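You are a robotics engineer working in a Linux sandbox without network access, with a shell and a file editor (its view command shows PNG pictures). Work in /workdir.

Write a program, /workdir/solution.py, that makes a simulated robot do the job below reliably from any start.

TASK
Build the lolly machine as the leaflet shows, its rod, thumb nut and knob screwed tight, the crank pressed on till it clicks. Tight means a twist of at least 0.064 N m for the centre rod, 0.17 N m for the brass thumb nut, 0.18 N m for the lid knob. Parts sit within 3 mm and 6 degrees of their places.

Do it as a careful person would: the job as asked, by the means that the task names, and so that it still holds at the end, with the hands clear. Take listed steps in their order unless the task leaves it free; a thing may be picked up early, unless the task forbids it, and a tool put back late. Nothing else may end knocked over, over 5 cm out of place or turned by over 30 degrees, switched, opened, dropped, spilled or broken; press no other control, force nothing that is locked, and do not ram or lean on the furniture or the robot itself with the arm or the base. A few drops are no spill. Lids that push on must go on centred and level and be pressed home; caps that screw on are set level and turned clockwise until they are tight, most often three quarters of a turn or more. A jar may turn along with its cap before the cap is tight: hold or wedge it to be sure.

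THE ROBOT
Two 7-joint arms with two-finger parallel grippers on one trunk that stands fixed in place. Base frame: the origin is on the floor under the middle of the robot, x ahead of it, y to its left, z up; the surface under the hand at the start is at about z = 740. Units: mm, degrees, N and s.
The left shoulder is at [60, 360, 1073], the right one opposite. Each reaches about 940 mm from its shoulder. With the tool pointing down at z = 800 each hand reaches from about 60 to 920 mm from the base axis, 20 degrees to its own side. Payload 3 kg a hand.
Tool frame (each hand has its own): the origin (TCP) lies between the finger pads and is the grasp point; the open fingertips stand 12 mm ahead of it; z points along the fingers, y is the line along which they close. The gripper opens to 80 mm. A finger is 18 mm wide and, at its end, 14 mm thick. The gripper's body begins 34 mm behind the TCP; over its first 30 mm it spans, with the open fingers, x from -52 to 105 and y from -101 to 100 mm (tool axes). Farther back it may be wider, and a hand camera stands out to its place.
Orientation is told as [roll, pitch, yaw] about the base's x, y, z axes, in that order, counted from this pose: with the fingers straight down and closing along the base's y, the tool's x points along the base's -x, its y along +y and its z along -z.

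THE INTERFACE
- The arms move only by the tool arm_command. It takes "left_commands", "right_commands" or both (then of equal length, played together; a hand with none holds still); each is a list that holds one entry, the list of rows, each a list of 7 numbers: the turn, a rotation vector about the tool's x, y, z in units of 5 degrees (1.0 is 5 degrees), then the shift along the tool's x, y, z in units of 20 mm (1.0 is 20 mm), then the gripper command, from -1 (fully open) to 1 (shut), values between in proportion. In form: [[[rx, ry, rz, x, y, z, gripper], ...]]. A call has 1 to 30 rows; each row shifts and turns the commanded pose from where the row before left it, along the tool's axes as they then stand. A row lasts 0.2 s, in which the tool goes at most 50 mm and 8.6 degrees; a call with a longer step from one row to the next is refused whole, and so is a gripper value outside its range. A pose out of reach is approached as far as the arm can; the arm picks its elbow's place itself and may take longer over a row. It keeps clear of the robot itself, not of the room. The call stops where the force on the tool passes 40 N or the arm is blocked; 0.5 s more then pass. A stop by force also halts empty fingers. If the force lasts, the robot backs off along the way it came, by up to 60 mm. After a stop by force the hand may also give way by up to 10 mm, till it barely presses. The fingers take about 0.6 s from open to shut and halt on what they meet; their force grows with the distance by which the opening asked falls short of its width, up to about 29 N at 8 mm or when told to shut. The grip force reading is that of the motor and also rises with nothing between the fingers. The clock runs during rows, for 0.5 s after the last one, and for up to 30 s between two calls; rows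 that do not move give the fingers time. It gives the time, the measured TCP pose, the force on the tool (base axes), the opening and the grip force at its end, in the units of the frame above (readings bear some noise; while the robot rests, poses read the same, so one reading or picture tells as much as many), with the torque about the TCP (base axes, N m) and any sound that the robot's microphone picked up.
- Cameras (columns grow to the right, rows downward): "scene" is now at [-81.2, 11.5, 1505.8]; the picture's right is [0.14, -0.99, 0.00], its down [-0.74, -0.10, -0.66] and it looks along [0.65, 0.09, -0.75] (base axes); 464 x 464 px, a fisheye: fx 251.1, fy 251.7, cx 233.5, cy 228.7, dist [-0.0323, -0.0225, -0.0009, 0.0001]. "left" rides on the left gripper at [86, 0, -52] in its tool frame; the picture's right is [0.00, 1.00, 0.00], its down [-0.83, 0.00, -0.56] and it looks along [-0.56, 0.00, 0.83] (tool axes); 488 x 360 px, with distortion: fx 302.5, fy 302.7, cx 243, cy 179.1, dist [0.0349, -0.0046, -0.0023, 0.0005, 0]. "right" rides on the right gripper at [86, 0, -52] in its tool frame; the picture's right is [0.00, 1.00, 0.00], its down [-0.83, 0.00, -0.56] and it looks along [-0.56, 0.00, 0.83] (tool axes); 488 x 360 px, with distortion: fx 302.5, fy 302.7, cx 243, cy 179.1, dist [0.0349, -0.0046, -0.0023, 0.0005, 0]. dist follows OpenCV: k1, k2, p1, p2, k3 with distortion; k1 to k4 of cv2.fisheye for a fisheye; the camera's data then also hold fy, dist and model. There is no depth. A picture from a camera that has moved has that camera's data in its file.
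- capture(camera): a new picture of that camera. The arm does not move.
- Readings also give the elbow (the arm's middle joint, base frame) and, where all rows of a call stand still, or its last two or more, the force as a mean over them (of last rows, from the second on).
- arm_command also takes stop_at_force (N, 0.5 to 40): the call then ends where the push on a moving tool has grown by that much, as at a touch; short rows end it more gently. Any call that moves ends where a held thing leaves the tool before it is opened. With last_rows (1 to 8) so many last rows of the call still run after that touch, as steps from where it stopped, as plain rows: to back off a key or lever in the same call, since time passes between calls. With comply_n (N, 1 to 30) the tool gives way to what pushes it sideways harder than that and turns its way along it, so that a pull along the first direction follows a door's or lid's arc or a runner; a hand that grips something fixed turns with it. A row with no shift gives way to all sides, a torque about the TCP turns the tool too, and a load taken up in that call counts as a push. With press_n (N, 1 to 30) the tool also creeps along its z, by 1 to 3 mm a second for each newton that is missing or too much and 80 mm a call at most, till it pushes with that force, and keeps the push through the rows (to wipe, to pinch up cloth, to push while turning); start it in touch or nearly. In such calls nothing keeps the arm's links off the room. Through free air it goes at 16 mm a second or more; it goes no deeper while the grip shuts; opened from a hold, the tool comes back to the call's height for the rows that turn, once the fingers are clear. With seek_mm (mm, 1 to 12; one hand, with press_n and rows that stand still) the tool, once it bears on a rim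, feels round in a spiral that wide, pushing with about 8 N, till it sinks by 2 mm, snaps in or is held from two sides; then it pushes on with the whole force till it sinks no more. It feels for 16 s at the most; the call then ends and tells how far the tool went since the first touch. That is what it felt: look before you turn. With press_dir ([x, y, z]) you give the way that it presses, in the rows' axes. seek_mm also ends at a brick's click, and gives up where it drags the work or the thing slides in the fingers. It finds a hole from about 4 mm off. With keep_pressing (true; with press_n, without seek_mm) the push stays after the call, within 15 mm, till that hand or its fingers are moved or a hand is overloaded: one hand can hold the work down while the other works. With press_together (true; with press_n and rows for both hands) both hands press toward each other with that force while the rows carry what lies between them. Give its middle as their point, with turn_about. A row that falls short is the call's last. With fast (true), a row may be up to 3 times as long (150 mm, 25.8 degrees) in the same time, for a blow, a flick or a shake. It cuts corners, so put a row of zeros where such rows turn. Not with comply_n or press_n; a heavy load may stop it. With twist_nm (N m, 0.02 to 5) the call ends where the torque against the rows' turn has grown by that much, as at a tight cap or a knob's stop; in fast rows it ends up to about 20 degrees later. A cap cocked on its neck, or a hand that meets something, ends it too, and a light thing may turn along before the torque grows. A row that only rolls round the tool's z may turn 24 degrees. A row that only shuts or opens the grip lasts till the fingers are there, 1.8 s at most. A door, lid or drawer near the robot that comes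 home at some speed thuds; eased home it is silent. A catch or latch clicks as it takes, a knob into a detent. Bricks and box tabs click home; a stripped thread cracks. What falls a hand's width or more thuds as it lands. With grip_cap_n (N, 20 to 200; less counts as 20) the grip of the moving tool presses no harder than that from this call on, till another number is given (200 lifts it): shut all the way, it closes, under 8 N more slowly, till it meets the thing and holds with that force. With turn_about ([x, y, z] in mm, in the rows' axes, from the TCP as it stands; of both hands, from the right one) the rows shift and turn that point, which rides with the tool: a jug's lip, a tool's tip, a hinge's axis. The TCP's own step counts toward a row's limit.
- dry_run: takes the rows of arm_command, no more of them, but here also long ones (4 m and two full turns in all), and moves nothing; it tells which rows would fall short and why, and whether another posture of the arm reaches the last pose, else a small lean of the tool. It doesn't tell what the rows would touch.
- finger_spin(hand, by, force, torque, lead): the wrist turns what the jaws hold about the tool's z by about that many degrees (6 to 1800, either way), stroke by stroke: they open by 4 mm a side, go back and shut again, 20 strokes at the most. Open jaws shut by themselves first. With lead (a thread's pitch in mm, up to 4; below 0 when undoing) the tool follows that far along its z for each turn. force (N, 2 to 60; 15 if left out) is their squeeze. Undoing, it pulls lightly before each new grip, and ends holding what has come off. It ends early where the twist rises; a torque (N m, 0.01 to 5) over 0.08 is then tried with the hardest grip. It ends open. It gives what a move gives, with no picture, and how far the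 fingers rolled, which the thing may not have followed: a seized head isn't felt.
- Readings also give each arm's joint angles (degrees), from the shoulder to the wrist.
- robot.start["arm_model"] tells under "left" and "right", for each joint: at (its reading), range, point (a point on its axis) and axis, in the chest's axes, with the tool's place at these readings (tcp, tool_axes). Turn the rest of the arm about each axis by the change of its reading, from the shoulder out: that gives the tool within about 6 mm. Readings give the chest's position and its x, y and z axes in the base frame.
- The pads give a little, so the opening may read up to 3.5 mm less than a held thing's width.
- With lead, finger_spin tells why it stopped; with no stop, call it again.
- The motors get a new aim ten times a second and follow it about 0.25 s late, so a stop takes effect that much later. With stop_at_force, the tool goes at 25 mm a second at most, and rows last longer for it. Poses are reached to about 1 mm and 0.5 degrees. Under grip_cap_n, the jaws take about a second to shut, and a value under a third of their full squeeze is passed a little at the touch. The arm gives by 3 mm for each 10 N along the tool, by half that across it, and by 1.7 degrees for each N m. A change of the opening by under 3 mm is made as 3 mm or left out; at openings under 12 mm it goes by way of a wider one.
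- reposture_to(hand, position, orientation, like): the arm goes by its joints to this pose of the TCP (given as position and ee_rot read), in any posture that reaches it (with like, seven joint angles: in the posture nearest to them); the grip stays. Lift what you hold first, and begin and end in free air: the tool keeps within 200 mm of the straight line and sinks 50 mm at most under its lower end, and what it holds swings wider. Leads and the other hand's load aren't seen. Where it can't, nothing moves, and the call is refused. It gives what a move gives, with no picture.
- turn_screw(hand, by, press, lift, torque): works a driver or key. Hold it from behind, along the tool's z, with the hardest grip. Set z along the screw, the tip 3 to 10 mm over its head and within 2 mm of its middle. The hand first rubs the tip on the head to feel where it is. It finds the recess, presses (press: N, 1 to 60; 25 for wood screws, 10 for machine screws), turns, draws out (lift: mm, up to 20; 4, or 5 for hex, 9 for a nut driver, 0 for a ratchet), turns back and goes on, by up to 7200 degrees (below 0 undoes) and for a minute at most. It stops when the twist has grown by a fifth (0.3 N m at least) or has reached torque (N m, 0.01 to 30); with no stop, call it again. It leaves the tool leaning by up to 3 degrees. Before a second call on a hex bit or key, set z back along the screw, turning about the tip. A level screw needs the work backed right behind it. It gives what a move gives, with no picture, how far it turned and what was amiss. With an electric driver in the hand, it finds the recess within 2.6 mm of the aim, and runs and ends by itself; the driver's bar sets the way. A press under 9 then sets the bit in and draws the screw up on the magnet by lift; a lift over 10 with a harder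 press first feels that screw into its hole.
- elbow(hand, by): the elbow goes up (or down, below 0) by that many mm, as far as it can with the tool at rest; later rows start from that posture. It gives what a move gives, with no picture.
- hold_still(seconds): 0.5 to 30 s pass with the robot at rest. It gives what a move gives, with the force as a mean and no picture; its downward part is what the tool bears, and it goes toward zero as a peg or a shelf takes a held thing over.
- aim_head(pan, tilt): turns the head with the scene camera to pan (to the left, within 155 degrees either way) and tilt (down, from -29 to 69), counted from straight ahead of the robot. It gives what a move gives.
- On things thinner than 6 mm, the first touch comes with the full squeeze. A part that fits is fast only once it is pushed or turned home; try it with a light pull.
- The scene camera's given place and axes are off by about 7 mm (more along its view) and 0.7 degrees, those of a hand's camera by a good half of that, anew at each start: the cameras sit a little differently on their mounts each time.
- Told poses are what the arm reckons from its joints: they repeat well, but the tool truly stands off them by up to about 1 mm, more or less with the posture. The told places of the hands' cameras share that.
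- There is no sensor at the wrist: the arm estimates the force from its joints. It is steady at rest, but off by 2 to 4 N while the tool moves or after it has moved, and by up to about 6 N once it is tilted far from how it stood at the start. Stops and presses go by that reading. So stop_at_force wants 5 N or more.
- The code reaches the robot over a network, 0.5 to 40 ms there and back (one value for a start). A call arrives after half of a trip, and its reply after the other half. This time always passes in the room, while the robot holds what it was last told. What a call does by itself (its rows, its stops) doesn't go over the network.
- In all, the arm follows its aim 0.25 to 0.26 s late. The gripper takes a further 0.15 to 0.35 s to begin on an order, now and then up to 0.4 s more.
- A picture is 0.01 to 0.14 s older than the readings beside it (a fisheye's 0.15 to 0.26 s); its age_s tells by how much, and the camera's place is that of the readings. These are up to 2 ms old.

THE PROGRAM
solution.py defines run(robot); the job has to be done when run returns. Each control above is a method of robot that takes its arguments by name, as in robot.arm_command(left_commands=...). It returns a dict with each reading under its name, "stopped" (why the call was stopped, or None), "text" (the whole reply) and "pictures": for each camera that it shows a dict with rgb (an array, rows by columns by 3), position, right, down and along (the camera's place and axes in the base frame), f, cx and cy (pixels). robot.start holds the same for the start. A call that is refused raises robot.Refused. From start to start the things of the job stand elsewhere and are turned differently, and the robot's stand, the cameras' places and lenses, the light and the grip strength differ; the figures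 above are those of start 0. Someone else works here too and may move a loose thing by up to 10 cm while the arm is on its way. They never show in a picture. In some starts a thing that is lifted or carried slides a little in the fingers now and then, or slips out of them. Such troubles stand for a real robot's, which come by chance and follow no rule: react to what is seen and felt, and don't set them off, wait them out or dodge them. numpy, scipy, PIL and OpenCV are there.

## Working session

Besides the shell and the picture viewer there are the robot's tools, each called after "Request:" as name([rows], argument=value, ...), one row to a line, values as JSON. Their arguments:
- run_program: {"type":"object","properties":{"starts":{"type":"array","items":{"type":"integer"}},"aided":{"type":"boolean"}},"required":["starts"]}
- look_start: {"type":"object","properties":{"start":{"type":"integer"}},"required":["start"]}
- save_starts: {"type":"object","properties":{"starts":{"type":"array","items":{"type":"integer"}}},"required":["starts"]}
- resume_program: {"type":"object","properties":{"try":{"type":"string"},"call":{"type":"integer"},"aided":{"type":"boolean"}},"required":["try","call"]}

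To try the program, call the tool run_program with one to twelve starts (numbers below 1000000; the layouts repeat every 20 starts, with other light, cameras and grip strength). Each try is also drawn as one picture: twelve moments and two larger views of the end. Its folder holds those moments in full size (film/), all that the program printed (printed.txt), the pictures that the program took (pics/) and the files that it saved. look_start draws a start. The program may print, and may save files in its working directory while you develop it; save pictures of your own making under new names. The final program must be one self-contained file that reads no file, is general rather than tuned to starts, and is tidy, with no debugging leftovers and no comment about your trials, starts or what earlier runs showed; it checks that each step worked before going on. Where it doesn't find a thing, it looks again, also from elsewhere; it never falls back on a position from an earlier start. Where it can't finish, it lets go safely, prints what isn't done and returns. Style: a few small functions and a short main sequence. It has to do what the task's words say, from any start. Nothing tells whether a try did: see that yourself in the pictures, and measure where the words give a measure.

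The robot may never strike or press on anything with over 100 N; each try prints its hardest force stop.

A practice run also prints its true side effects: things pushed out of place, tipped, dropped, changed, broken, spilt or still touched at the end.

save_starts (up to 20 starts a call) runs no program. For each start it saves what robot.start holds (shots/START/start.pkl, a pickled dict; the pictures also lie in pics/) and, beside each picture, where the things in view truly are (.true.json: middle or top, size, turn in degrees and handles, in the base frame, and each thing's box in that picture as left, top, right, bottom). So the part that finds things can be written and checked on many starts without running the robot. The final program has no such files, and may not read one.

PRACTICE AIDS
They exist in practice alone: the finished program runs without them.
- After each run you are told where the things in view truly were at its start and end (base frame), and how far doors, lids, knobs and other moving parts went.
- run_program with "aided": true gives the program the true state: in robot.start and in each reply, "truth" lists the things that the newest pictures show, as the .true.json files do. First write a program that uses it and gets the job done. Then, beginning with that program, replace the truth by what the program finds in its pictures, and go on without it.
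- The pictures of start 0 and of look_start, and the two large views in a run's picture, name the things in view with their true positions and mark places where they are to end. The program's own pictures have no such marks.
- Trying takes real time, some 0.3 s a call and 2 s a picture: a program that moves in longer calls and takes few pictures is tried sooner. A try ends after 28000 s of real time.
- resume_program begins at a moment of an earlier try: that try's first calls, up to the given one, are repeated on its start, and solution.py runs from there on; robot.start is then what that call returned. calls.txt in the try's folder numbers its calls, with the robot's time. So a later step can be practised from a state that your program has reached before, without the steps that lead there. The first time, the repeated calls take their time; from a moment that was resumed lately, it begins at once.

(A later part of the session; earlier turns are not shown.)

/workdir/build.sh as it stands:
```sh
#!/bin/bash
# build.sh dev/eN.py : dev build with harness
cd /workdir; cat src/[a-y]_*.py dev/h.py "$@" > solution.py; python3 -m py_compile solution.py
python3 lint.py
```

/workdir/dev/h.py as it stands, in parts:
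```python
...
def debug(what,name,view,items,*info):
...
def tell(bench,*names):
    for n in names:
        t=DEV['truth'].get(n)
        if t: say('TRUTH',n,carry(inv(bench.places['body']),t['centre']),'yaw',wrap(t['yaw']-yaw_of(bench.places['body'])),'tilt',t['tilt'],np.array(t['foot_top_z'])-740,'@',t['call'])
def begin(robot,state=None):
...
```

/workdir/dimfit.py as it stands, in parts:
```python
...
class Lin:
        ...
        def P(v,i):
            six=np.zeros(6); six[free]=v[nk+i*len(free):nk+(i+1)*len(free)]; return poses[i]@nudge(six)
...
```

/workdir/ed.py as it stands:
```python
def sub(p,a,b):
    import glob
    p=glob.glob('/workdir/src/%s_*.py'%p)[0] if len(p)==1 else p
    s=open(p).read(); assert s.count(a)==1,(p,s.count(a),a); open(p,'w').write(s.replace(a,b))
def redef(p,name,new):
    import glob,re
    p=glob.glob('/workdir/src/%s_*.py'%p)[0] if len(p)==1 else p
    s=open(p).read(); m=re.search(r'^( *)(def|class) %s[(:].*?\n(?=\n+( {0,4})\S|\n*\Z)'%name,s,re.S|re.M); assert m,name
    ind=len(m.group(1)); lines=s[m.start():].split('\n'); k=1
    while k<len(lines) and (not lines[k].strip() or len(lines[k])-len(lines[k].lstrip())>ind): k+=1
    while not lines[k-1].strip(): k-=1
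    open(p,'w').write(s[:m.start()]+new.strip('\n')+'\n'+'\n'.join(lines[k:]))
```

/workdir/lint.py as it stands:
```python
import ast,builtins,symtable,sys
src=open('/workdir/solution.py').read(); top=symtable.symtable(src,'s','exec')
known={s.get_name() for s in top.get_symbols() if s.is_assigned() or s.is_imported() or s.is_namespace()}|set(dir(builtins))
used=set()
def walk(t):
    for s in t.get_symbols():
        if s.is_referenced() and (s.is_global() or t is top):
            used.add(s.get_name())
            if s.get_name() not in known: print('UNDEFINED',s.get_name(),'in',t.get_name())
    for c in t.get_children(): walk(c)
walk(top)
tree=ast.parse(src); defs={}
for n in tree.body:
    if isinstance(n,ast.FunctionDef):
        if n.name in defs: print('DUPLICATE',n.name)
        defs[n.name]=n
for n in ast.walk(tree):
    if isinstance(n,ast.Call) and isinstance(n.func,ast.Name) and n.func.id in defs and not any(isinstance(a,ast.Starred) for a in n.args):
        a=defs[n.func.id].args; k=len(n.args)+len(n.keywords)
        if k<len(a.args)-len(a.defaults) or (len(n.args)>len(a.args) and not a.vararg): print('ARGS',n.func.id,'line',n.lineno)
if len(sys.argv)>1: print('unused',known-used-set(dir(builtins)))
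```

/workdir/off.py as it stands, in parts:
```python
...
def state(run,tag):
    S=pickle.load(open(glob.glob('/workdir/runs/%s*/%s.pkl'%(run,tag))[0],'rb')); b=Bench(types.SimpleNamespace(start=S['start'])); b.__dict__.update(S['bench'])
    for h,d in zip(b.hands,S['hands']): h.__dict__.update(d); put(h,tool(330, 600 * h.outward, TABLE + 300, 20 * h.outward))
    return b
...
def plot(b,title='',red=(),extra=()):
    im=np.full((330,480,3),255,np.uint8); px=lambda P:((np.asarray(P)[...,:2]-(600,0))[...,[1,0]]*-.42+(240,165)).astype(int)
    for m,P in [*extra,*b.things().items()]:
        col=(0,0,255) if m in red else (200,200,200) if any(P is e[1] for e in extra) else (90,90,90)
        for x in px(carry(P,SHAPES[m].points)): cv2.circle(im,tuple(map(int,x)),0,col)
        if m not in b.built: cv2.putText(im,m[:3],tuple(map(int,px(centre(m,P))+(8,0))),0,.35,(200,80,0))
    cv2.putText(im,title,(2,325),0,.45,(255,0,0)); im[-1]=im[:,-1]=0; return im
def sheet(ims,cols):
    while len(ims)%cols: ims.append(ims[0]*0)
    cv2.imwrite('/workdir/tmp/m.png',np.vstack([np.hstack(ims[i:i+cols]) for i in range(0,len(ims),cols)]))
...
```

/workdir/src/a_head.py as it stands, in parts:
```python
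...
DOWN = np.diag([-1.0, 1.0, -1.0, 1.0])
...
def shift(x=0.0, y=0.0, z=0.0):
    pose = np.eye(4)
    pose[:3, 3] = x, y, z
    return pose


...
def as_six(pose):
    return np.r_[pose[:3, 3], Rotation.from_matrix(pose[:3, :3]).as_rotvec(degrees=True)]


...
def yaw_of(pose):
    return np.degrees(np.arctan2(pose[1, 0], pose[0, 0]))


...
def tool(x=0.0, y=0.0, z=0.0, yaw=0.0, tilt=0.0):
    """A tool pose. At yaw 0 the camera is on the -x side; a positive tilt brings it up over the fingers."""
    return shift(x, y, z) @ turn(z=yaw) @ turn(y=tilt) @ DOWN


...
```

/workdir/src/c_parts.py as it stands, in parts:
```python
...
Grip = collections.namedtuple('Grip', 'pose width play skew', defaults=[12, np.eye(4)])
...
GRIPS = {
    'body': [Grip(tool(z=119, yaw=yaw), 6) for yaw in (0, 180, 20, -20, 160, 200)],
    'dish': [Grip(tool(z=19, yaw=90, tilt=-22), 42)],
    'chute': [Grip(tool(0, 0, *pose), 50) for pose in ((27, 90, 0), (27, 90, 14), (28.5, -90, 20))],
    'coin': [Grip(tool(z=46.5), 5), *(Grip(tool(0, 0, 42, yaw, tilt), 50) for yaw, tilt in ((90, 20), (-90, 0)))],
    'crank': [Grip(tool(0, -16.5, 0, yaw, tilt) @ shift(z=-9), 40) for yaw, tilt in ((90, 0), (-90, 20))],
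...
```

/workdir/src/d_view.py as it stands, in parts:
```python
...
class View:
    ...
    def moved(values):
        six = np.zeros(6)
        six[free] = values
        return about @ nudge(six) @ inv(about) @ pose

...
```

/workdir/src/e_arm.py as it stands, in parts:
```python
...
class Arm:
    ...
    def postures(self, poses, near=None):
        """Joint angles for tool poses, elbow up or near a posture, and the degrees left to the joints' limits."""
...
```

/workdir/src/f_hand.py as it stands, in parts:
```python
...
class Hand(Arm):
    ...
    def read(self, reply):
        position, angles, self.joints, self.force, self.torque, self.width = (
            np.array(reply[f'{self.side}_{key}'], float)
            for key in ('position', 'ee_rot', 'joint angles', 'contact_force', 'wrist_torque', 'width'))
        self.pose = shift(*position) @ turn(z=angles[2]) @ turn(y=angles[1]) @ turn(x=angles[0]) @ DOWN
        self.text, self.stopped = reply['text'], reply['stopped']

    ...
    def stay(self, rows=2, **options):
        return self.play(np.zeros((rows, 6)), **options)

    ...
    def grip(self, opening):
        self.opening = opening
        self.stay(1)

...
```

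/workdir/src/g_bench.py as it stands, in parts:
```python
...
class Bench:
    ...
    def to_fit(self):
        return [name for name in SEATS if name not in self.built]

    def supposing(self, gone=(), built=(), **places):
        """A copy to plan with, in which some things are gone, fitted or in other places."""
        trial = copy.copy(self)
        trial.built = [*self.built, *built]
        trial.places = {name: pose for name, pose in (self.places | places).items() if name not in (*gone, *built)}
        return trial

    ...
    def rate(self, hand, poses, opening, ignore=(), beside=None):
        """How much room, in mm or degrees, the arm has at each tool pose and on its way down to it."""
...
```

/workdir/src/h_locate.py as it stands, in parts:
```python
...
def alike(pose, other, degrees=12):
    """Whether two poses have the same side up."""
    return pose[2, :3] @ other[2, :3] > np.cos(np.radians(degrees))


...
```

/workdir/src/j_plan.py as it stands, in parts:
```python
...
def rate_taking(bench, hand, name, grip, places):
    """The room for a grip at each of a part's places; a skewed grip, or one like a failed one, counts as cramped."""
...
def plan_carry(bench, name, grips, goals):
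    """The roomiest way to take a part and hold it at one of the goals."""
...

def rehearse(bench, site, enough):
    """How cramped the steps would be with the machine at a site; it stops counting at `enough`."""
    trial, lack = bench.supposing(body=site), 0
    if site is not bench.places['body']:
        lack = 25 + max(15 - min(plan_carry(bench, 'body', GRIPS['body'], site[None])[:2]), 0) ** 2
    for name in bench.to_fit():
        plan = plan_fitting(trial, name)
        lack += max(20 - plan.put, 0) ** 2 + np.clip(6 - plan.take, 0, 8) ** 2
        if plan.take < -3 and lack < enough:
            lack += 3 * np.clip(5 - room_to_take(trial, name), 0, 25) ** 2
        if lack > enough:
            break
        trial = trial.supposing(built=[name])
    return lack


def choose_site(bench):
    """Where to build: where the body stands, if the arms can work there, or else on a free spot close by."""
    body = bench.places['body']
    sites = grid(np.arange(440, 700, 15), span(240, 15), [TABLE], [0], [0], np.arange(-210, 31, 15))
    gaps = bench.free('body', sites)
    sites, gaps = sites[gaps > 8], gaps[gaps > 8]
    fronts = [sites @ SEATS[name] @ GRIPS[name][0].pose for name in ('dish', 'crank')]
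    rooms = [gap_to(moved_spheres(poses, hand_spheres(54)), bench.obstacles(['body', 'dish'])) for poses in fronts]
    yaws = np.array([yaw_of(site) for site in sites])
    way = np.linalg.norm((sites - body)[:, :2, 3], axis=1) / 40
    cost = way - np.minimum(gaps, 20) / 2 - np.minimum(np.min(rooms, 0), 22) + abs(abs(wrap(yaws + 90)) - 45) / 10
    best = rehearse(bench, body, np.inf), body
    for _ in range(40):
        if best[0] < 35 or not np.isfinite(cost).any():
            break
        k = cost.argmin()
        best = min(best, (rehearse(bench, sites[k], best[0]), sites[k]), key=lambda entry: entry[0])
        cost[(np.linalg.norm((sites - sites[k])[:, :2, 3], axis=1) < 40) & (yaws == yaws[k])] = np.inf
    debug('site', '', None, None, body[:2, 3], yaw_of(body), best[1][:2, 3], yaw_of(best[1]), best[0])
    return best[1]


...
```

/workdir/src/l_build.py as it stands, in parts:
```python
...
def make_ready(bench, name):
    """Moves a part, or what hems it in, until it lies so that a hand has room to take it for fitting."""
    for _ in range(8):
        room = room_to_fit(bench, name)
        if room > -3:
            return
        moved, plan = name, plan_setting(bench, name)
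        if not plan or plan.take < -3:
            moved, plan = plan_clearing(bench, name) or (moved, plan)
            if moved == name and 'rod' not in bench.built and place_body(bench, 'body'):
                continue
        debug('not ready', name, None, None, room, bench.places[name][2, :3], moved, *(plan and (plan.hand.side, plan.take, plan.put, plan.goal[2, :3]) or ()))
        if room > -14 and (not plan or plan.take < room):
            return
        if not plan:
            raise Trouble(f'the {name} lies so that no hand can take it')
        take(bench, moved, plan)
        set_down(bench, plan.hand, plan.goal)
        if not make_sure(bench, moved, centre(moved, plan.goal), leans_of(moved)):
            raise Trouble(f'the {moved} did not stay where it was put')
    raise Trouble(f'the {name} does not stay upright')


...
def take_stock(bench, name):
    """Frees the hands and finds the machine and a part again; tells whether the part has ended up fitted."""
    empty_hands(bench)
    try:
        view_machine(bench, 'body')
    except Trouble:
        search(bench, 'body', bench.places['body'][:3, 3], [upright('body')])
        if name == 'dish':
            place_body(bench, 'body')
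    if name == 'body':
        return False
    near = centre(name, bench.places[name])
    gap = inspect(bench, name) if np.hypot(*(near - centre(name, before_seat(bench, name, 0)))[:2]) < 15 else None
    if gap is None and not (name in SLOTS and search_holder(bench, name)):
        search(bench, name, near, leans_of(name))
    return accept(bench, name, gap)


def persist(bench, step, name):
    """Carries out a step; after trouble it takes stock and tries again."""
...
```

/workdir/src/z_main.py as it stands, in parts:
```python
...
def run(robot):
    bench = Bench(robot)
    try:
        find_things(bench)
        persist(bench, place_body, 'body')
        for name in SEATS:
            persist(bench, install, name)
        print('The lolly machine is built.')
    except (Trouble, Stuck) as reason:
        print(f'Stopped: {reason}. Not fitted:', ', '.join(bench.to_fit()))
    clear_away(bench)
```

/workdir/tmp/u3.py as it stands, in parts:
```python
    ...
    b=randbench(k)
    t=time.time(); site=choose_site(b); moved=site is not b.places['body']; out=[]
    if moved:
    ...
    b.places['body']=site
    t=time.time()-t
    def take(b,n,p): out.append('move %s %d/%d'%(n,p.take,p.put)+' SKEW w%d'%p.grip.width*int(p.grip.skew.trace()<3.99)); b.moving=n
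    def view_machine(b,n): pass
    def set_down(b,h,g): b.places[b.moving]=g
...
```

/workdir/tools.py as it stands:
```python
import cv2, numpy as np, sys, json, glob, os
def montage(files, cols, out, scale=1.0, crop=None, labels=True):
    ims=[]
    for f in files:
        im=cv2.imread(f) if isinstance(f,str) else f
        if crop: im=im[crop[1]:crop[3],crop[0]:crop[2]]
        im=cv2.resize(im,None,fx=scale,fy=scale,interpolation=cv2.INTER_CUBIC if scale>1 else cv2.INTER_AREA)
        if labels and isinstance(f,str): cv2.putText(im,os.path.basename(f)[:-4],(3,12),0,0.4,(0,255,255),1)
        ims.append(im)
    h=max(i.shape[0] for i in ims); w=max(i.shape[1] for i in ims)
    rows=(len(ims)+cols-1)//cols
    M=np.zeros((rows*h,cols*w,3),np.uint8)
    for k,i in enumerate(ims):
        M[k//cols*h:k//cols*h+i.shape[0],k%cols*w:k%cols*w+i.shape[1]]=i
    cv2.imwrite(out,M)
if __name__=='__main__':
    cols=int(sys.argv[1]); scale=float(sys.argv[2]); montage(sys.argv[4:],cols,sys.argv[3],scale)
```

Request:
run_program(starts=[140,161,143,144,145,146,147,148,149,150,151,154], aided=true)

```text
start 140: the program ran to its end; ended at 1426 s after 783 calls; force stops 0; side effects: none; picture: runs/043_start140/film.png
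truly, at the start (base frame, mm): lolly machine body middle [476.0, 20.0, 798.0], turned -58.0 degrees; catch dish middle [497.0, 468.0, 749.0], turned -68.0 degrees; chute plate middle [622.0, 211.0, 752.0], turned 173.0 degrees; coin mechanism middle [475.0, 291.0, 771.0], turned -92.0 degrees; feed bowl middle [622.0, 395.0, 757.0], turned -34.0 degrees; portion rotor middle [748.0, -17.0, 750.0], turned 176.0 degrees; rotor guard middle [701.0, 242.0, 749.0], turned 65.0 degrees; globe seat middle [387.0, -187.0, 748.0], turned 73.0 degrees; clear globe middle [507.0, -395.0, 790.0], turned 104.0 degrees; globe top plate middle [617.0, -169.0, 749.0], turned -135.0 degrees; domed lid middle [372.0, -322.0, 756.0], turned 22.0 degrees; crank handle middle [641.0, -6.0, 748.0], turned 41.0 degrees; centre rod middle [480.0, 205.0, 838.0], turned -92.0 degrees; brass thumb nut middle [664.0, -86.0, 747.0], turned 147.0 degrees; lid knob middle [543.0, -134.0, 751.0], turned 8.0 degrees; timber parts holder middle [483.0, 300.0, 757.0], turned -92.0 degrees
truly, at the end (base frame, mm): lolly machine body middle [488.0, 26.0, 798.0], turned -31.0 degrees; catch dish middle [457.0, -25.0, 757.0], turned -90.0 degrees; chute plate middle [471.0, -4.0, 780.0], turned -31.0 degrees; coin mechanism middle [470.0, -5.0, 817.0], turned -31.0 degrees; feed bowl middle [502.0, 49.0, 861.0], turned 159.0 degrees; portion rotor middle [502.0, 50.0, 859.0], turned 58.0 degrees; rotor guard middle [502.0, 50.0, 877.0], turned -25.0 degrees; globe seat middle [503.0, 50.0, 881.0], turned 163.0 degrees; clear globe middle [502.0, 49.0, 932.0], turned -121.0 degrees; domed lid middle [502.0, 50.0, 996.0], turned -126.0 degrees; crank handle middle [462.0, -18.0, 811.0], turned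 -31.0 degrees; centre rod middle [502.0, 49.0, 937.0], turned 62.0 degrees; lid knob middle [502.0, 49.0, 1023.0], turned -143.0 degrees

start 161: the program ran to its end; ended at 1447 s after 800 calls; force stops 0; side effects: none; picture: runs/043_start161/film.png
truly, at the start (base frame, mm): lolly machine body middle [601.0, -7.0, 798.0], turned -88.0 degrees; catch dish middle [432.0, 166.0, 749.0], turned -12.0 degrees; chute plate middle [513.0, 469.0, 752.0], turned -124.0 degrees; coin mechanism middle [496.0, 248.0, 771.0], turned -90.0 degrees; feed bowl middle [680.0, 503.0, 757.0], turned -4.0 degrees; portion rotor middle [640.0, 181.0, 750.0], turned -3.0 degrees; rotor guard middle [732.0, 221.0, 749.0], turned -27.0 degrees; globe seat middle [645.0, -444.0, 748.0], turned 151.0 degrees; clear globe middle [492.0, -156.0, 790.0], turned -135.0 degrees; globe top plate middle [820.0, -109.0, 749.0], turned 73.0 degrees; domed lid middle [743.0, 20.0, 756.0], turned -93.0 degrees; crank handle middle [432.0, 391.0, 748.0], turned -43.0 degrees; centre rod middle [504.0, 163.0, 838.0], turned -90.0 degrees; brass thumb nut middle [620.0, -285.0, 747.0], turned -82.0 degrees; lid knob middle [667.0, -132.0, 751.0], turned 133.0 degrees; timber parts holder middle [504.0, 258.0, 757.0], turned -90.0 degrees
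truly, at the end (base frame, mm): lolly machine body middle [510.0, 56.0, 798.0], turned -75.0 degrees; catch dish middle [452.0, 41.0, 757.0], turned 18.0 degrees; coin mechanism middle [475.0, 47.0, 817.0], turned -75.0 degrees; feed bowl middle [536.0, 63.0, 861.0], turned -6.0 degrees; portion rotor middle [535.0, 63.0, 859.0], turned 178.0 degrees; rotor guard middle [535.0, 63.0, 877.0], turned 91.0 degrees; globe seat middle [536.0, 63.0, 881.0], turned 48.0 degrees; clear globe middle [536.0, 63.0, 932.0], turned -92.0 degrees; globe top plate middle [535.0, 63.0, 984.0], turned 58.0 degrees; domed lid middle [536.0, 63.0, 996.0], turned -78.0 degrees; crank handle middle [460.0, 43.0, 811.0], turned -75.0 degrees; centre rod middle [536.0, 63.0, 937.0], turned -90.0 degrees; brass thumb nut middle [536.0, 63.0, 1000.0], turned 133.0 degrees; lid knob middle [536.0, 63.0, 1023.0], turned -34.0 degrees

start 143: the program ran to its end; ended at 1546 s after 840 calls; force stops 0; side effects: none; picture: runs/043_start143/film.png
truly, at the start (base frame, mm): lolly machine body middle [754.0, -83.0, 798.0], turned 53.0 degrees; catch dish middle [326.0, 78.0, 749.0], turned -36.0 degrees; chute plate middle [491.0, 415.0, 752.0], turned -93.0 degrees; coin mechanism middle [369.0, 252.0, 771.0], turned -88.0 degrees; feed bowl middle [585.0, 419.0, 757.0], turned 178.0 degrees; portion rotor middle [524.0, 301.0, 750.0], turned 138.0 degrees; rotor guard middle [524.0, 149.0, 749.0], turned -86.0 degrees; globe seat middle [598.0, -164.0, 748.0], turned -82.0 degrees; clear globe middle [534.0, -350.0, 790.0], turned -178.0 degrees; globe top plate middle [693.0, -324.0, 749.0], turned -88.0 degrees; domed lid middle [391.0, -97.0, 756.0],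 turned -2.0 degrees; crank handle middle [590.0, 135.0, 748.0], turned -105.0 degrees; centre rod middle [380.0, 168.0, 838.0], turned -88.0 degrees; brass thumb nut middle [560.0, 10.0, 747.0], turned 148.0 degrees; lid knob middle [601.0, 74.0, 751.0], turned -29.0 degrees; timber parts holder middle [376.0, 263.0, 757.0], turned -88.0 degrees
truly, at the end (base frame, mm): lolly machine body middle [682.0, -44.0, 798.0], turned -137.0 degrees; catch dish middle [641.0, -1.0, 757.0], turned 174.0 degrees; chute plate middle [658.0, -19.0, 780.0], turned -137.0 degrees; coin mechanism middle [657.0, -18.0, 817.0], turned -137.0 degrees; feed bowl middle [700.0, -63.0, 861.0], turned -98.0 degrees; portion rotor middle [700.0, -63.0, 859.0], turned -75.0 degrees; rotor guard middle [701.0, -64.0, 877.0], turned 61.0 degrees; globe seat middle [701.0, -63.0, 881.0], turned -72.0 degrees; clear globe middle [700.0, -64.0, 932.0], turned -31.0 degrees; globe top plate middle [700.0, -63.0, 984.0], turned 180.0 degrees; crank handle middle [647.0, -7.0, 811.0], turned -137.0 degrees; centre rod middle [700.0, -64.0, 937.0], turned -13.0 degrees

start 144: the program ran to its end; ended at 1443 s after 853 calls; force stops 0; side effects: none; picture: runs/043_start144/film.png
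truly, at the start (base frame, mm): lolly machine body middle [701.0, -252.0, 798.0], turned -101.0 degrees; catch dish middle [706.0, -11.0, 749.0], turned 85.0 degrees; chute plate middle [578.0, 168.0, 752.0], turned -159.0 degrees; coin mechanism middle [461.0, 114.0, 771.0], turned -90.0 degrees; feed bowl middle [689.0, 105.0, 757.0], turned 52.0 degrees; portion rotor middle [695.0, -96.0, 750.0], turned -165.0 degrees; rotor guard middle [814.0, 123.0, 749.0], turned 86.0 degrees; globe seat middle [446.0, -280.0, 748.0], turned -50.0 degrees; clear globe middle [584.0, -509.0, 790.0], turned -80.0 degrees; globe top plate middle [498.0, -143.0, 749.0], turned 154.0 degrees; domed lid middle [818.0, -403.0, 756.0], turned -84.0 degrees; crank handle middle [575.0, -70.0, 748.0], turned 54.0 degrees; centre rod middle [469.0, 29.0, 838.0], turned -90.0 degrees; lid knob middle [591.0, -344.0, 751.0], turned 6.0 degrees; timber parts holder middle [469.0, 124.0, 757.0], turned -90.0 degrees
truly, at the end (base frame, mm): lolly machine body middle [598.0, -227.0, 798.0], turned -121.0 degrees; feed bowl middle [621.0, -240.0, 861.0], turned -117.0 degrees; portion rotor middle [621.0, -241.0, 859.0], turned 161.0 degrees; rotor guard middle [621.0, -241.0, 877.0], turned 51.0 degrees; globe seat middle [622.0, -240.0, 881.0], turned -98.0 degrees; clear globe middle [622.0, -240.0, 932.0], turned 84.0 degrees; domed lid middle [621.0, -241.0, 996.0], turned -40.0 degrees; crank handle middle [554.0, -201.0, 811.0], turned -121.0 degrees; centre rod middle [621.0, -241.0, 937.0], turned -134.0 degrees; brass thumb nut middle [621.0, -241.0, 1000.0], turned 179.0 degrees; lid knob middle [621.0, -241.0, 1023.0], turned 17.0 degrees

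start 145: the program ran to its end; ended at 1397 s after 808 calls; force stops 0; side effects: none; picture: runs/043_start145/film.png
truly, at the start (base frame, mm): lolly machine body middle [599.0, -26.0, 798.0], turned -43.0 degrees; catch dish middle [549.0, -174.0, 749.0], turned -84.0 degrees; chute plate middle [443.0, 9.0, 752.0], turned 88.0 degrees; coin mechanism middle [418.0, 185.0, 771.0], turned -97.0 degrees; feed bowl middle [587.0, 370.0, 757.0], turned 168.0 degrees; portion rotor middle [742.0, 255.0, 750.0], turned -21.0 degrees; rotor guard middle [555.0, 207.0, 749.0], turned -109.0 degrees; globe seat middle [415.0, -95.0, 748.0], turned -53.0 degrees; clear globe middle [554.0, -363.0, 790.0], turned 8.0 degrees; globe top plate middle [466.0, -213.0, 749.0], turned 136.0 degrees; domed lid middle [763.0, -192.0, 756.0], turned -47.0 degrees; crank handle middle [639.0, 130.0, 748.0], turned -147.0 degrees; centre rod middle [416.0, 99.0, 838.0], turned -97.0 degrees; brass thumb nut middle [622.0, -206.0, 747.0], turned -12.0 degrees; lid knob middle [676.0, -229.0, 751.0], turned 36.0 degrees; lolly machine leaflet middle [903.0, 214.0, 873.0], turned -88.0 degrees
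truly, at the end (base frame, mm): lolly machine body middle [634.0, -47.0, 798.0], turned -44.0 degrees; catch dish middle [592.0, -89.0, 757.0], turned 111.0 degrees; chute plate middle [609.0, -71.0, 780.0], turned -44.0 degrees; coin mechanism middle [608.0, -72.0, 817.0], turned -44.0 degrees; feed bowl middle [652.0, -26.0, 861.0], turned -58.0 degrees; portion rotor middle [653.0, -27.0, 859.0], turned -35.0 degrees; rotor guard middle [652.0, -27.0, 877.0], turned 72.0 degrees; globe seat middle [653.0, -27.0, 881.0], turned -33.0 degrees; clear globe middle [653.0, -28.0, 932.0], turned 125.0 degrees; globe top plate middle [653.0, -28.0, 984.0], turned 172.0 degrees; domed lid middle [653.0, -28.0, 996.0], turned -138.0 degrees; crank handle middle [598.0, -83.0, 811.0], turned -44.0 degrees; centre rod middle [653.0, -27.0, 937.0], turned 78.0 degrees; brass thumb nut middle [653.0, -27.0, 1000.0], turned 155.0 degrees; lid knob middle [653.0, -27.0, 1023.0], turned -141.0 degrees

start 146: the program ran to its end; ended at 1513 s after 813 calls; force stops 0; side effects: none; picture: runs/043_start146/film.png
truly, at the start (base frame, mm): lolly machine body middle [661.0, -79.0, 798.0], turned -99.0 degrees; catch dish middle [389.0, -102.0, 749.0], turned 44.0 degrees; chute plate middle [322.0, -3.0, 752.0], turned 23.0 degrees; coin mechanism middle [357.0, 221.0, 771.0], turned -86.0 degrees; feed bowl middle [483.0, 158.0, 757.0], turned -63.0 degrees; portion rotor middle [602.0, 157.0, 750.0], turned -152.0 degrees; rotor guard middle [472.0, -18.0, 749.0], turned 29.0 degrees; globe seat middle [500.0, -124.0, 748.0], turned -180.0 degrees; clear globe middle [538.0, -422.0, 790.0], turned 121.0 degrees; globe top plate middle [508.0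, -235.0, 749.0], turned -171.0 degrees; domed lid middle [613.0, -223.0, 756.0], turned -2.0 degrees; crank handle middle [377.0, 56.0, 748.0], turned -180.0 degrees; centre rod middle [371.0, 136.0, 838.0], turned -86.0 degrees; lid knob middle [306.0, -293.0, 751.0], turned 174.0 degrees; timber parts holder middle [365.0, 231.0, 757.0], turned -86.0 degrees; lolly machine leaflet middle [826.0, 314.0, 873.0], turned -78.0 degrees
truly, at the end (base frame, mm): lolly machine body middle [610.0, -67.0, 798.0], turned -152.0 degrees; catch dish middle [582.0, -15.0, 757.0], turned -154.0 degrees; chute plate middle [594.0, -36.0, 780.0], turned -152.0 degrees; coin mechanism middle [593.0, -35.0, 817.0], turned -152.0 degrees; feed bowl middle [623.0, -90.0, 861.0], turned -97.0 degrees; portion rotor middle [623.0, -91.0, 859.0], turned -19.0 degrees; rotor guard middle [623.0, -90.0, 877.0], turned 28.0 degrees; globe seat middle [623.0, -90.0, 881.0], turned -164.0 degrees; clear globe middle [623.0, -90.0, 932.0], turned -106.0 degrees; domed lid middle [623.0, -90.0, 996.0], turned 25.0 degrees; crank handle middle [586.0, -22.0, 811.0], turned -152.0 degrees; centre rod middle [623.0, -91.0, 937.0], turned 1.0 degrees; lid knob middle [623.0, -91.0, 1023.0], turned -120.0 degrees

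start 147: the program ran to its end; ended at 1349 s after 785 calls; force stops 0; side effects: none; picture: runs/043_start147/film.png
truly, at the start (base frame, mm): lolly machine body middle [506.0, -50.0, 798.0], turned -102.0 degrees; catch dish middle [302.0, 265.0, 749.0], turned -53.0 degrees; chute plate middle [343.0, 47.0, 752.0], turned 37.0 degrees; coin mechanism middle [399.0, 230.0, 771.0], turned -99.0 degrees; feed bowl middle [321.0, -50.0, 757.0], turned -129.0 degrees; portion rotor middle [550.0, -234.0, 750.0], turned -1.0 degrees; rotor guard middle [503.0, 179.0, 749.0], turned -91.0 degrees; globe seat middle [396.0, -206.0, 748.0], turned 26.0 degrees; clear globe middle [586.0, -435.0, 790.0], turned -48.0 degrees; globe top plate middle [427.0, -308.0, 749.0], turned 153.0 degrees; domed lid middle [278.0, -168.0, 756.0], turned -7.0 degrees; crank handle middle [574.0, 108.0, 748.0], turned 89.0 degrees; centre rod middle [394.0, 145.0, 838.0], turned -99.0 degrees; brass thumb nut middle [475.0, 78.0, 747.0], turned -16.0 degrees; timber parts holder middle [409.0, 239.0, 757.0], turned -99.0 degrees
truly, at the end (base frame, mm): lolly machine body middle [530.0, -81.0, 798.0], turned -33.0 degrees; catch dish middle [498.0, -131.0, 757.0], turned -13.0 degrees; coin mechanism middle [511.0, -111.0, 817.0], turned -33.0 degrees; feed bowl middle [544.0, -57.0, 861.0], turned 107.0 degrees; portion rotor middle [544.0, -57.0, 859.0], turned 101.0 degrees; rotor guard middle [544.0, -58.0, 877.0], turned 130.0 degrees; globe seat middle [544.0, -56.0, 881.0], turned 8.0 degrees; clear globe middle [544.0, -56.0, 932.0], turned 21.0 degrees; domed lid middle [544.0, -57.0, 996.0], turned -116.0 degrees; crank handle middle [503.0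, -123.0, 811.0], turned -33.0 degrees; centre rod middle [545.0, -58.0, 937.0], turned -120.0 degrees; lid knob middle [545.0, -58.0, 1023.0], turned 56.0 degrees

start 148: the program ran to its end; ended at 1426 s after 840 calls; force stops 0; side effects: none; picture: runs/043_start148/film.png
truly, at the start (base frame, mm): lolly machine body middle [519.0, 20.0, 798.0], turned 60.0 degrees; catch dish middle [681.0, 11.0, 749.0], turned 19.0 degrees; chute plate middle [524.0, 426.0, 752.0], turned 125.0 degrees; coin mechanism middle [492.0, 238.0, 771.0], turned -91.0 degrees; feed bowl middle [611.0, 382.0, 757.0], turned -34.0 degrees; portion rotor middle [706.0, 338.0, 750.0], turned -85.0 degrees; rotor guard middle [699.0, 176.0, 749.0], turned 142.0 degrees; globe seat middle [815.0, -227.0, 748.0], turned -173.0 degrees; clear globe middle [604.0, -370.0, 790.0], turned 108.0 degrees; globe top plate middle [615.0, -158.0, 749.0], turned 131.0 degrees; domed lid middle [788.0, -121.0, 756.0], turned 48.0 degrees; crank handle middle [729.0, 96.0, 748.0], turned -49.0 degrees; centre rod middle [498.0, 153.0, 838.0], turned -91.0 degrees; brass thumb nut middle [602.0, 147.0, 747.0], turned -65.0 degrees; timber parts holder middle [501.0, 248.0, 757.0], turned -91.0 degrees
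truly, at the end (base frame, mm): lolly machine body middle [544.0, -29.0, 798.0], turned -45.0 degrees; feed bowl middle [564.0, -10.0, 861.0], turned 98.0 degrees; portion rotor middle [563.0, -10.0, 859.0], turned 31.0 degrees; rotor guard middle [563.0, -10.0, 877.0], turned -92.0 degrees; globe seat middle [564.0, -10.0, 881.0], turned 79.0 degrees; clear globe middle [564.0, -9.0, 932.0], turned -175.0 degrees; globe top plate middle [563.0, -9.0, 984.0], turned 143.0 degrees; domed lid middle [564.0, -10.0, 996.0], turned 76.0 degrees; centre rod middle [563.0, -10.0, 937.0], turned -99.0 degrees; brass thumb nut middle [563.0, -10.0, 1000.0], turned -3.0 degrees; lid knob middle [563.0, -10.0, 1023.0], turned -156.0 degrees

start 149: the program ran to its end; ended at 1399 s after 802 calls; force stops 0; side effects: none; picture: runs/043_start149/film.png
truly, at the start (base frame, mm): lolly machine body middle [572.0, -66.0, 798.0], turned -170.0 degrees; catch dish middle [338.0, 343.0, 749.0], turned -113.0 degrees; chute plate middle [465.0, 126.0, 752.0], turned 94.0 degrees; coin mechanism middle [406.0, 293.0, 771.0], turned -92.0 degrees; feed bowl middle [671.0, 369.0, 757.0], turned 134.0 degrees; portion rotor middle [662.0, 223.0, 750.0], turned -48.0 degrees; rotor guard middle [543.0, 403.0, 749.0], turned -176.0 degrees; globe seat middle [666.0, -277.0, 748.0], turned 48.0 degrees; clear globe middle [490.0, -427.0, 790.0], turned 123.0 degrees; globe top plate middle [564.0, -229.0, 749.0], turned -70.0 degrees; domed lid middle [646.0, 101.0, 756.0], turned 3.0 degrees; centre rod middle [412.0, 207.0, 838.0], turned -92.0 degrees; lid knob middle [573.0, 129.0, 751.0], turned 11.0 degrees; timber parts holder middle [415.0, 302.0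, 757.0], turned -92.0 degrees
truly, at the end (base frame, mm): lolly machine body middle [544.0, -107.0, 798.0], turned -45.0 degrees; catch dish middle [502.0, -149.0, 757.0], turned -75.0 degrees; coin mechanism middle [518.0, -132.0, 817.0], turned -45.0 degrees; feed bowl middle [563.0, -86.0, 861.0], turned -122.0 degrees; portion rotor middle [562.0, -87.0, 859.0], turned 72.0 degrees; rotor guard middle [562.0, -87.0, 877.0], turned -10.0 degrees; globe seat middle [564.0, -86.0, 881.0], turned -145.0 degrees; clear globe middle [563.0, -86.0, 932.0], turned -117.0 degrees; domed lid middle [563.0, -87.0, 996.0], turned -72.0 degrees; crank handle middle [508.0, -143.0, 811.0], turned -45.0 degrees; centre rod middle [563.0, -87.0, 937.0], turned 61.0 degrees

start 150: the program ran to its end; ended at 508 s after 208 calls; force stops 0; side effects: none; picture: runs/043_start150/film.png
truly, at the start (base frame, mm): lolly machine body middle [811.0, 85.0, 798.0], turned 84.0 degrees; catch dish middle [444.0, 173.0, 749.0], turned -175.0 degrees; chute plate middle [638.0, 326.0, 752.0], turned -82.0 degrees; coin mechanism middle [409.0, 381.0, 771.0], turned -103.0 degrees; feed bowl middle [556.0, 163.0, 757.0], turned -90.0 degrees; portion rotor middle [448.0, 19.0, 750.0], turned 118.0 degrees; rotor guard middle [626.0, 54.0, 749.0], turned -148.0 degrees; globe seat middle [834.0, -76.0, 748.0], turned 23.0 degrees; clear globe middle [684.0, -270.0, 790.0], turned 107.0 degrees; globe top plate middle [411.0, -76.0, 749.0], turned 95.0 degrees; domed lid middle [672.0, -103.0, 756.0], turned 150.0 degrees; crank handle middle [655.0, 393.0, 748.0], turned -62.0 degrees; centre rod middle [398.0, 296.0, 838.0], turned -103.0 degrees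; brass thumb nut middle [556.0, -52.0, 747.0], turned 97.0 degrees; lid knob middle [494.0, -192.0, 751.0], turned 130.0 degrees; timber parts holder middle [420.0, 389.0, 757.0], turned -103.0 degrees
truly, at the end (base frame, mm): chute plate middle [638.0, 326.0, 752.0], turned -82.0 degrees; coin mechanism middle [409.0, 381.0, 771.0], turned -103.0 degrees; crank handle middle [655.0, 393.0, 748.0], turned -62.0 degrees; timber parts holder middle [420.0, 389.0, 757.0], turned -103.0 degrees

start 151: the program ran to its end; ended at 1590 s after 878 calls; force stops 0; side effects: none; picture: runs/043_start151/film.png
truly, at the start (base frame, mm): lolly machine body middle [698.0, 364.0, 798.0], turned 151.0 degrees; catch dish middle [498.0, 113.0, 749.0], turned -43.0 degrees; chute plate middle [568.0, 297.0, 752.0], turned -98.0 degrees; coin mechanism middle [488.0, 294.0, 771.0], turned -95.0 degrees; feed bowl middle [700.0, 134.0, 757.0], turned 13.0 degrees; portion rotor middle [758.0, -109.0, 750.0], turned -163.0 degrees; rotor guard middle [419.0, 286.0, 749.0], turned -80.0 degrees; globe seat middle [658.0, -71.0, 748.0], turned 112.0 degrees; clear globe middle [814.0, -253.0, 790.0], turned 109.0 degrees; globe top plate middle [548.0, -193.0, 749.0], turned 116.0 degrees; domed lid middle [665.0, -230.0, 756.0], turned -49.0 degrees; centre rod middle [489.0, 208.0, 838.0], turned -95.0 degrees; brass thumb nut middle [679.0, 13.0, 747.0], turned 37.0 degrees; lid knob middle [386.0, -158.0, 751.0], turned 8.0 degrees; timber parts holder middle [497.0, 303.0, 757.0], turned -95.0 degrees
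truly, at the end (base frame, mm): lolly machine body middle [598.0, 156.0, 798.0], turned -15.0 degrees; catch dish middle [583.0, 99.0, 757.0], turned 17.0 degrees; coin mechanism middle [588.0, 122.0, 817.0], turned -15.0 degrees; feed bowl middle [605.0, 182.0, 861.0], turned 12.0 degrees; portion rotor middle [605.0, 183.0, 859.0], turned 149.0 degrees; rotor guard middle [605.0, 182.0, 877.0], turned -110.0 degrees; globe seat middle [606.0, 182.0, 881.0], turned 155.0 degrees; clear globe middle [606.0, 181.0, 932.0], turned 154.0 degrees; domed lid middle [606.0, 182.0, 996.0], turned -140.0 degrees; crank handle middle [584.0, 107.0, 811.0], turned -15.0 degrees; centre rod middle [605.0, 182.0, 937.0], turned -106.0 degrees; lid knob middle [605.0, 182.0, 1023.0], turned -171.0 degrees

start 154: the program ran to its end; ended at 1393 s after 773 calls; force stops 0; side effects: none; picture: runs/043_start154/film.png
truly, at the start (base frame, mm): lolly machine body middle [515.0, -107.0, 798.0], turned 117.0 degrees; catch dish middle [577.0, 175.0, 749.0], turned 173.0 degrees; chute plate middle [568.0, 95.0, 752.0], turned -52.0 degrees; coin mechanism middle [393.0, 186.0, 771.0], turned -101.0 degrees; feed bowl middle [682.0, 269.0, 757.0], turned 153.0 degrees; portion rotor middle [700.0, 3.0, 750.0], turned -26.0 degrees; rotor guard middle [510.0, 309.0, 749.0], turned -130.0 degrees; globe seat middle [357.0, -434.0, 748.0], turned 49.0 degrees; clear globe middle [658.0, -480.0, 790.0], turned -166.0 degrees; globe top plate middle [477.0, -397.0, 749.0], turned 128.0 degrees; domed lid middle [626.0, -298.0, 756.0], turned 77.0 degrees; centre rod middle [385.0, 101.0, 838.0], turned -101.0 degrees; brass thumb nut middle [681.0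, -66.0, 747.0], turned -37.0 degrees; lid knob middle [367.0, -69.0, 751.0], turned -105.0 degrees; timber parts holder middle [403.0, 194.0, 757.0], turned -101.0 degrees; lolly machine leaflet middle [907.0, 124.0, 873.0], turned -88.0 degrees
truly, at the end (base frame, mm): lolly machine body middle [526.0, -79.0, 798.0], turned -45.0 degrees; catch dish middle [485.0, -121.0, 757.0], turned 115.0 degrees; chute plate middle [502.0, -103.0, 780.0], turned -44.0 degrees; coin mechanism middle [501.0, -104.0, 817.0], turned -45.0 degrees; feed bowl middle [546.0, -58.0, 861.0], turned 106.0 degrees; portion rotor middle [546.0, -59.0, 859.0], turned 94.0 degrees; rotor guard middle [546.0, -59.0, 877.0], turned 94.0 degrees; globe seat middle [546.0, -58.0, 881.0], turned 171.0 degrees; clear globe middle [546.0, -59.0, 932.0], turned -136.0 degrees; domed lid middle [546.0, -59.0, 996.0], turned 91.0 degrees; crank handle middle [491.0, -115.0, 811.0], turned -45.0 degrees; centre rod middle [545.0, -59.0, 937.0], turned -110.0 degrees; lid knob middle [545.0, -59.0, 1023.0], turned 174.0 degrees
```

```bash
cd /workdir; ./ev 043 "held up" 170
```

```text
== 043_start140
77 not ready dish -99 [0. 0. 1.] dish left 31.17 40.84 [0. 0. 1.]
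782 DONE
== 043_start143
219 not ready crank -4.63 [0. 0.24 0.97] crank right 16.89 37.22 [0. 0.24 0.97]
839 DONE
== 043_start144
509 TROUBLE the seat slipped out of the fingers [ 503.48 -271.73 871.13]
510 NOW seat [480, -221, 748] -62 0
852 DONE
== 043_start145
807 DONE
== 043_start146
245 not ready crank -31.29 [0. 0.24 0.97] crank right 21.54 21.1 [0. 0.24 0.97]
812 DONE
== 043_start147
135 TROUBLE the dish slipped out of the fingers [ 497.08 -133.64 762.13]
136 NOW dish [499, -134, 757] -13 0
784 DONE
== 043_start148
839 DONE
== 043_start149
801 DONE
== 043_start150
53 TROUBLE the body is not where it was
54 NOW body [910, 88, 798] 84 0
74 TROUBLE the left hand finds no clear way
201 FAILED the body could not be fitted
== 043_start151
125 not ready chute -8.43 [0. 0.28 0.96] chute left -2.72 49.5 [0. 0.28 0.96]
877 DONE
== 043_start154
584 not ready nut -58 [0. 0. 1.] nut right 28.46 44.97 [0. 0. 1.]
772 DONE
== 043_start161
520 TROUBLE the seat slipped out of the fingers [ 648.38 -382.34 784.35]
521 NOW seat [626, -432, 748] 163 0
799 DONE
```

```bash
cd /workdir && ./lr 043_start150 44 95 200; cat > tmp/u7.py <<'E'
exec(open('off.py').read())
b=state('043_start150','trouble'); P=b.places['body'][None]
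for h in b.hands:
    print(h.side,[round(rate_taking(b,h,'body',g,P)[0]) for g in GRIPS['body']])
    for tilt in (0,-15,-30,-45,15,30):
        T=np.array([P[0]@tool(z=119,yaw=y,tilt=tilt) for y in range(0,360,30)])
        j,s=h.postures(T); print(tilt,s.round(),h.postures(shift(z=130)@T,j)[1].round(),b.rate(h,T,18,['body']).round())
sheet([plot(b,'150',['body'])],1)
E
OMP_NUM_THREADS=1 python3 - < tmp/u7.py | tr -s ' ' | sed 's/\. / /g'; ls runs/043_start150/pics | grep scene | head -3
```

```text
[44 42s] calibrated   [-1.46 -0.36 -0.78  0.31  0.28 -0.67  0.14 -0.06 -0.75  0.07 -0.08  0.2  -0.06 -0.01 -0.03  0.05 -0.01  0.16]
[44 42s] calibrated   [ 0.05 -0.07  0.03 -0.04 -0.02  0.02  0.08 -0.06  0.02 -0.03 -0.04  0.   -0.04  0.02  0.01  0.06 -0.04  0.05]
[45 63s] SURVEY OFF leaflet [ 1.97  6.73 -0.02  0.    0.   -0.54]
[45 63s] site   [784.61  87.79] 84.31 [695. 165.] -180.0 43.56
[49 96s] measure body d001 [0.06 0.34 0.09 0.   0.   0.28] 0.55 0.55
[53 100s] measure body d002 [0.03 0.02 0.08 0.   0.   0.  ] 0.32 0.05
[53 100s] TROUBLE the body is not where it was  [0. 0. 0.]
[54 100s] NOW body [910.0, 88.0, 798.0] 84.0 0 @ 54
[58 107s] search body d003 1.57
[72 128s] closer body d004 0.69 0.71 [0. 0. 1.] [909.86  87.6  798.26]
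[72 128s] closer body d005 0.69 0.71 [0. 0. 1.] [909.86  87.6  798.26]
[72 128s] closer body d006 0.69 0.71 [0. 0. 1.] [909.86  87.6  798.26]
[72 128s] site   [883.28  90.62] 83.53 [695. 165.] -180.0 13039.56
[74 163s] tight travel left  4
[74 163s] TROUBLE the left hand finds no clear way  [0. 0. 0.]
[79 169s] search body d007 1.34
[93 189s] closer body d008 0.7 0.71 [0. 0. 1.] [910.01  87.83 798.21]
[93 189s] closer body d009 0.7 0.71 [0. 0. 1.] [910.01  87.83 798.21]
[93 189s] closer body d010 0.7 0.71 [0. 0. 1.] [910.01  87.83 798.21]
[93 189s] site   [883.43  90.86] 83.49 [695. 165.] -180.0 13039.56
[95 219s] tight travel left  4
[95 219s] TROUBLE the left hand finds no clear way  [0. 0. 0.]
left [-99, -99, -99, -99, -99, -99]
0 [-99 -99 -99 -99 -99 -99 -99 -99 -99 -99 -99 -99.] [-99 -99 -99 -99 -99 -99 -99 -99 -99 -99 -99 -99.] [-99 -99 -99 -99 -99 -99 -99 -99 -99 -99 -99 -99.]
-15 [-99 -99 -99 -99 -99 -99 -99 -99 -99 -99 -99 -99.] [-99 -99 -99 -99 -99 -99 -99 -99 -99 -99 -99 -99.] [-99 -99 -99 -99 -99 -99 -99 -99 -99 -99 -99 -99.]
-30 [-99 -99 -99 -99 -99 -99 -99 -8 21 23 8 -99.] [-99 -99 -99 -99 -99 -99 -99 -9 23 25 7 -99.] [-99 -99 -99 -99 -99 -99 -99 -9 21 23 7 -99.]
-45 [-99 -99 -99 -99 -99 -99 -99 14 31 33 21 -99.] [-99 -99 -99 -99 -99 -99 -99 18 36 38 25 -99.] [-99 -99 -99 -99 -99 -99 -99 6 23 18 21 -99.]
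15 [-99 -99 -99 -99 -99 -99 -99 -99 -99 -99 -99 -99.] [-99 -99 -99 -99 -99 -99 -99 -99 -99 -99 -99 -99.] [-99 -99 -99 -99 -99 -99 -99 -99 -99 -99 -99 -99.]
30 [-99 -8 -2 23 7 -99 -99 -99 -99 -99 -99 -99.] [-99 -9 2 24 7 -99 -99 -99 -99 -99 -99 -99.] [-99 -9 -2 23 7 -99 -99 -99 -99 -99 -99 -99.]
right [-99, -99, -99, -99, -99, -99]
0 [-99 -99 -99 -99 -99 -99 -99 -99 -99 -99 -99 -99.] [-99 -99 -99 -99 -99 -99 -99 -99 -99 -99 -99 -99.] [-99 -99 -99 -99 -99 -99 -99 -99 -99 -99 -99 -99.]
-15 [-99 -99 -99 -99 -99 -99 -99 -99 -99 -99 -99 -99.] [-99 -99 -99 -99 -99 -99 -99 -99 -99 -99 -99 -99.] [-99 -99 -99 -99 -99 -99 -99 -99 -99 -99 -99 -99.]
-30 [-99 -99 -99 -99 -99 -99 -99 -99 -99 -99 -99 -99.] [-99 -99 -99 -99 -99 -99 -99 -99 -99 -99 -99 -99.] [-99 -99 -99 -99 -99 -99 -99 -99 -99 -99 -99 -99.]
-45 [-99 -99 -99 -99 -99 -99 -99 -99 -99 -99 -99 -99.] [-99 -99 -99 -99 -99 -99 -99 -99 -99 -99 -99 -99.] [-99 -99 -99 -99 -99 -99 -99 -99 -99 -99 -99 -99.]
15 [-99 -99 -99 -99 -99 -99 -99 -99 -99 -99 -99 -99.] [-99 -99 -99 -99 -99 -99 -99 -99 -99 -99 -99 -99.] [-99 -99 -99 -99 -99 -99 -99 -99 -99 -99 -99 -99.]
30 [-99 -99 -99 -99 -99 -99 -99 -99 -99 -99 -99 -99.] [-99 -99 -99 -99 -99 -99 -99 -99 -99 -99 -99 -99.] [-99 -99 -99 -99 -99 -99 -99 -99 -99 -99 -99 -99.]
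000_scene.json
000_scene.png
064_scene.json
```

```bash
cd /workdir && cat > tmp/e1.py <<'E'
from ed import *
sub('c',"""    'body': [Grip(tool(z=119, yaw=yaw), 6) for yaw in (0, 180, 20, -20, 160, 200)],
""","")
sub('j','''def rehearse(bench, site, enough):
    """How cramped the steps would be with the machine at a site; it stops counting at `enough`."""
    trial, lack = bench.supposing(body=site), 0
    if site is not bench.places['body']:
        lack = 25 + max(15 - min(plan_carry(bench, 'body', GRIPS['body'], site[None])[:2]), 0) ** 2
    for name in bench.to_fit():
''','''def stud_grips(bench):
    """Grips on the body that there is room for; it hangs best from upright fingers in front of and behind its stud."""
    for tilt, yaws in [(0, (0, 20, 160, 180, 200, 340)), *((tilt, range(0, 360, 20)) for tilt in (0, 20, 35, 50))]:
        grips = [Grip(tool(0, 0, 121 if tilt else 119, yaw, lean), 6) for yaw in yaws for lean in {-tilt, tilt}]
        grips = [grip for grip in grips
                 if any(rate_taking(bench, hand, 'body', grip, bench.places['body'][None]) > 6 for hand in bench.hands)]
        if grips:
            return grips
    return []


def rehearse(bench, site, enough):
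    """How cramped the steps would be with the machine at a site; it stops counting at `enough`."""
    trial, lack = bench.supposing(body=site), 0
    for name in bench.to_fit():
''')
sub('j','''def choose_site(bench):
    """Where to build: where the body stands, if the arms can work there, or else on a free spot close by."""
''','''def likely_sites(bench):
    """Free places for the machine, all unlike each other; close ones with room in front come first."""
''')
s=open('/workdir/src/j_plan.py').read(); a=s.index("    best = rehearse(bench, body, np.inf), body"); b=s.index("    return best[1]\n")+len("    return best[1]\n")
open('/workdir/src/j_plan.py','w').write(s[:a]+'''    while np.isfinite(cost).any():
        k = cost.argmin()
        yield sites[k]
        cost[(np.linalg.norm((sites - sites[k])[:, :2, 3], axis=1) < 40) & (yaws == yaws[k])] = np.inf


def plan_siting(bench):
    """The plan to carry the machine to where the arms have most room to work on it; None if it had better stay."""
    least, best, grips = rehearse(bench, bench.places['body'], np.inf) - 25, None, stud_grips(bench)
    for site in itertools.islice(likely_sites(bench), 40):
        if least < 10 or not grips:
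            break
        plan = plan_carry(bench, 'body', grips, site[None])
        lack = max(15 - min(plan.take, plan.put), 0) ** 2
        lack += rehearse(bench, site, least - lack)
        if lack < least:
            least, best = lack, plan
    debug('site', '', None, None, least, *(best and (best.goal[:2, 3], yaw_of(best.goal), best.take, best.put, as_six(best.grip.pose @ DOWN)) or ()))
    return best
'''+s[b:])
redef('l','place_body','''
def place_body(bench, name='body'):
    """Stands the machine where there is room to go on with it; tells whether it had to be moved."""
    plan = plan_siting(bench)
    if plan:
        take(bench, name, plan)
        set_down(bench, plan.hand, plan.goal)
    view_machine(bench, name)
    if plan and not alike(plan.grip.pose, DOWN):
        place_body(bench)
    return bool(plan)
''')
sub('l',"and place_body(bench, 'body'):","and place_body(bench):")
sub('l',"""        if name == 'dish':
            place_body(bench, 'body')""","""        if name != 'body' and 'rod' not in bench.built:
            place_body(bench)""")
s=open('/workdir/tmp/u3.py').read(); a=s.index("    t=time.time(); site="); b=s.index("    t=time.time()-t")
open('/workdir/tmp/u3.py','w').write(s[:a]+"""    t=time.time(); p=moved=plan_siting(b); out=[]
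    if moved:
        b.places['body']=p.goal
        if min(p[:2])<8: out.append('body %d/%d'%p[:2])
    site=b.places['body']
"""+s[b:])
E
python3 - < tmp/e1.py; cat > dev/m3.py <<'E'
def run(robot):
    bench=begin(robot,STATE)
    persist(bench,place_body,'body'); tell(bench,'body')
    persist(bench,install,'dish'); tell(bench,'dish')
    robot.aim_head(pan=120,tilt=-20)
STATE='043_start#/trouble.pkl'
E
./build.sh dev/m3.py; grep SAVED runs/043_start150/log.txt
```

```text
[45 63s] SAVED survey
[202 504s] SAVED trouble
```

```bash
cd /workdir && sed -i "s/trouble.pkl'/survey.pkl'/" dev/m3.py && ./build.sh dev/m3.py
```

```text
(no output)
```

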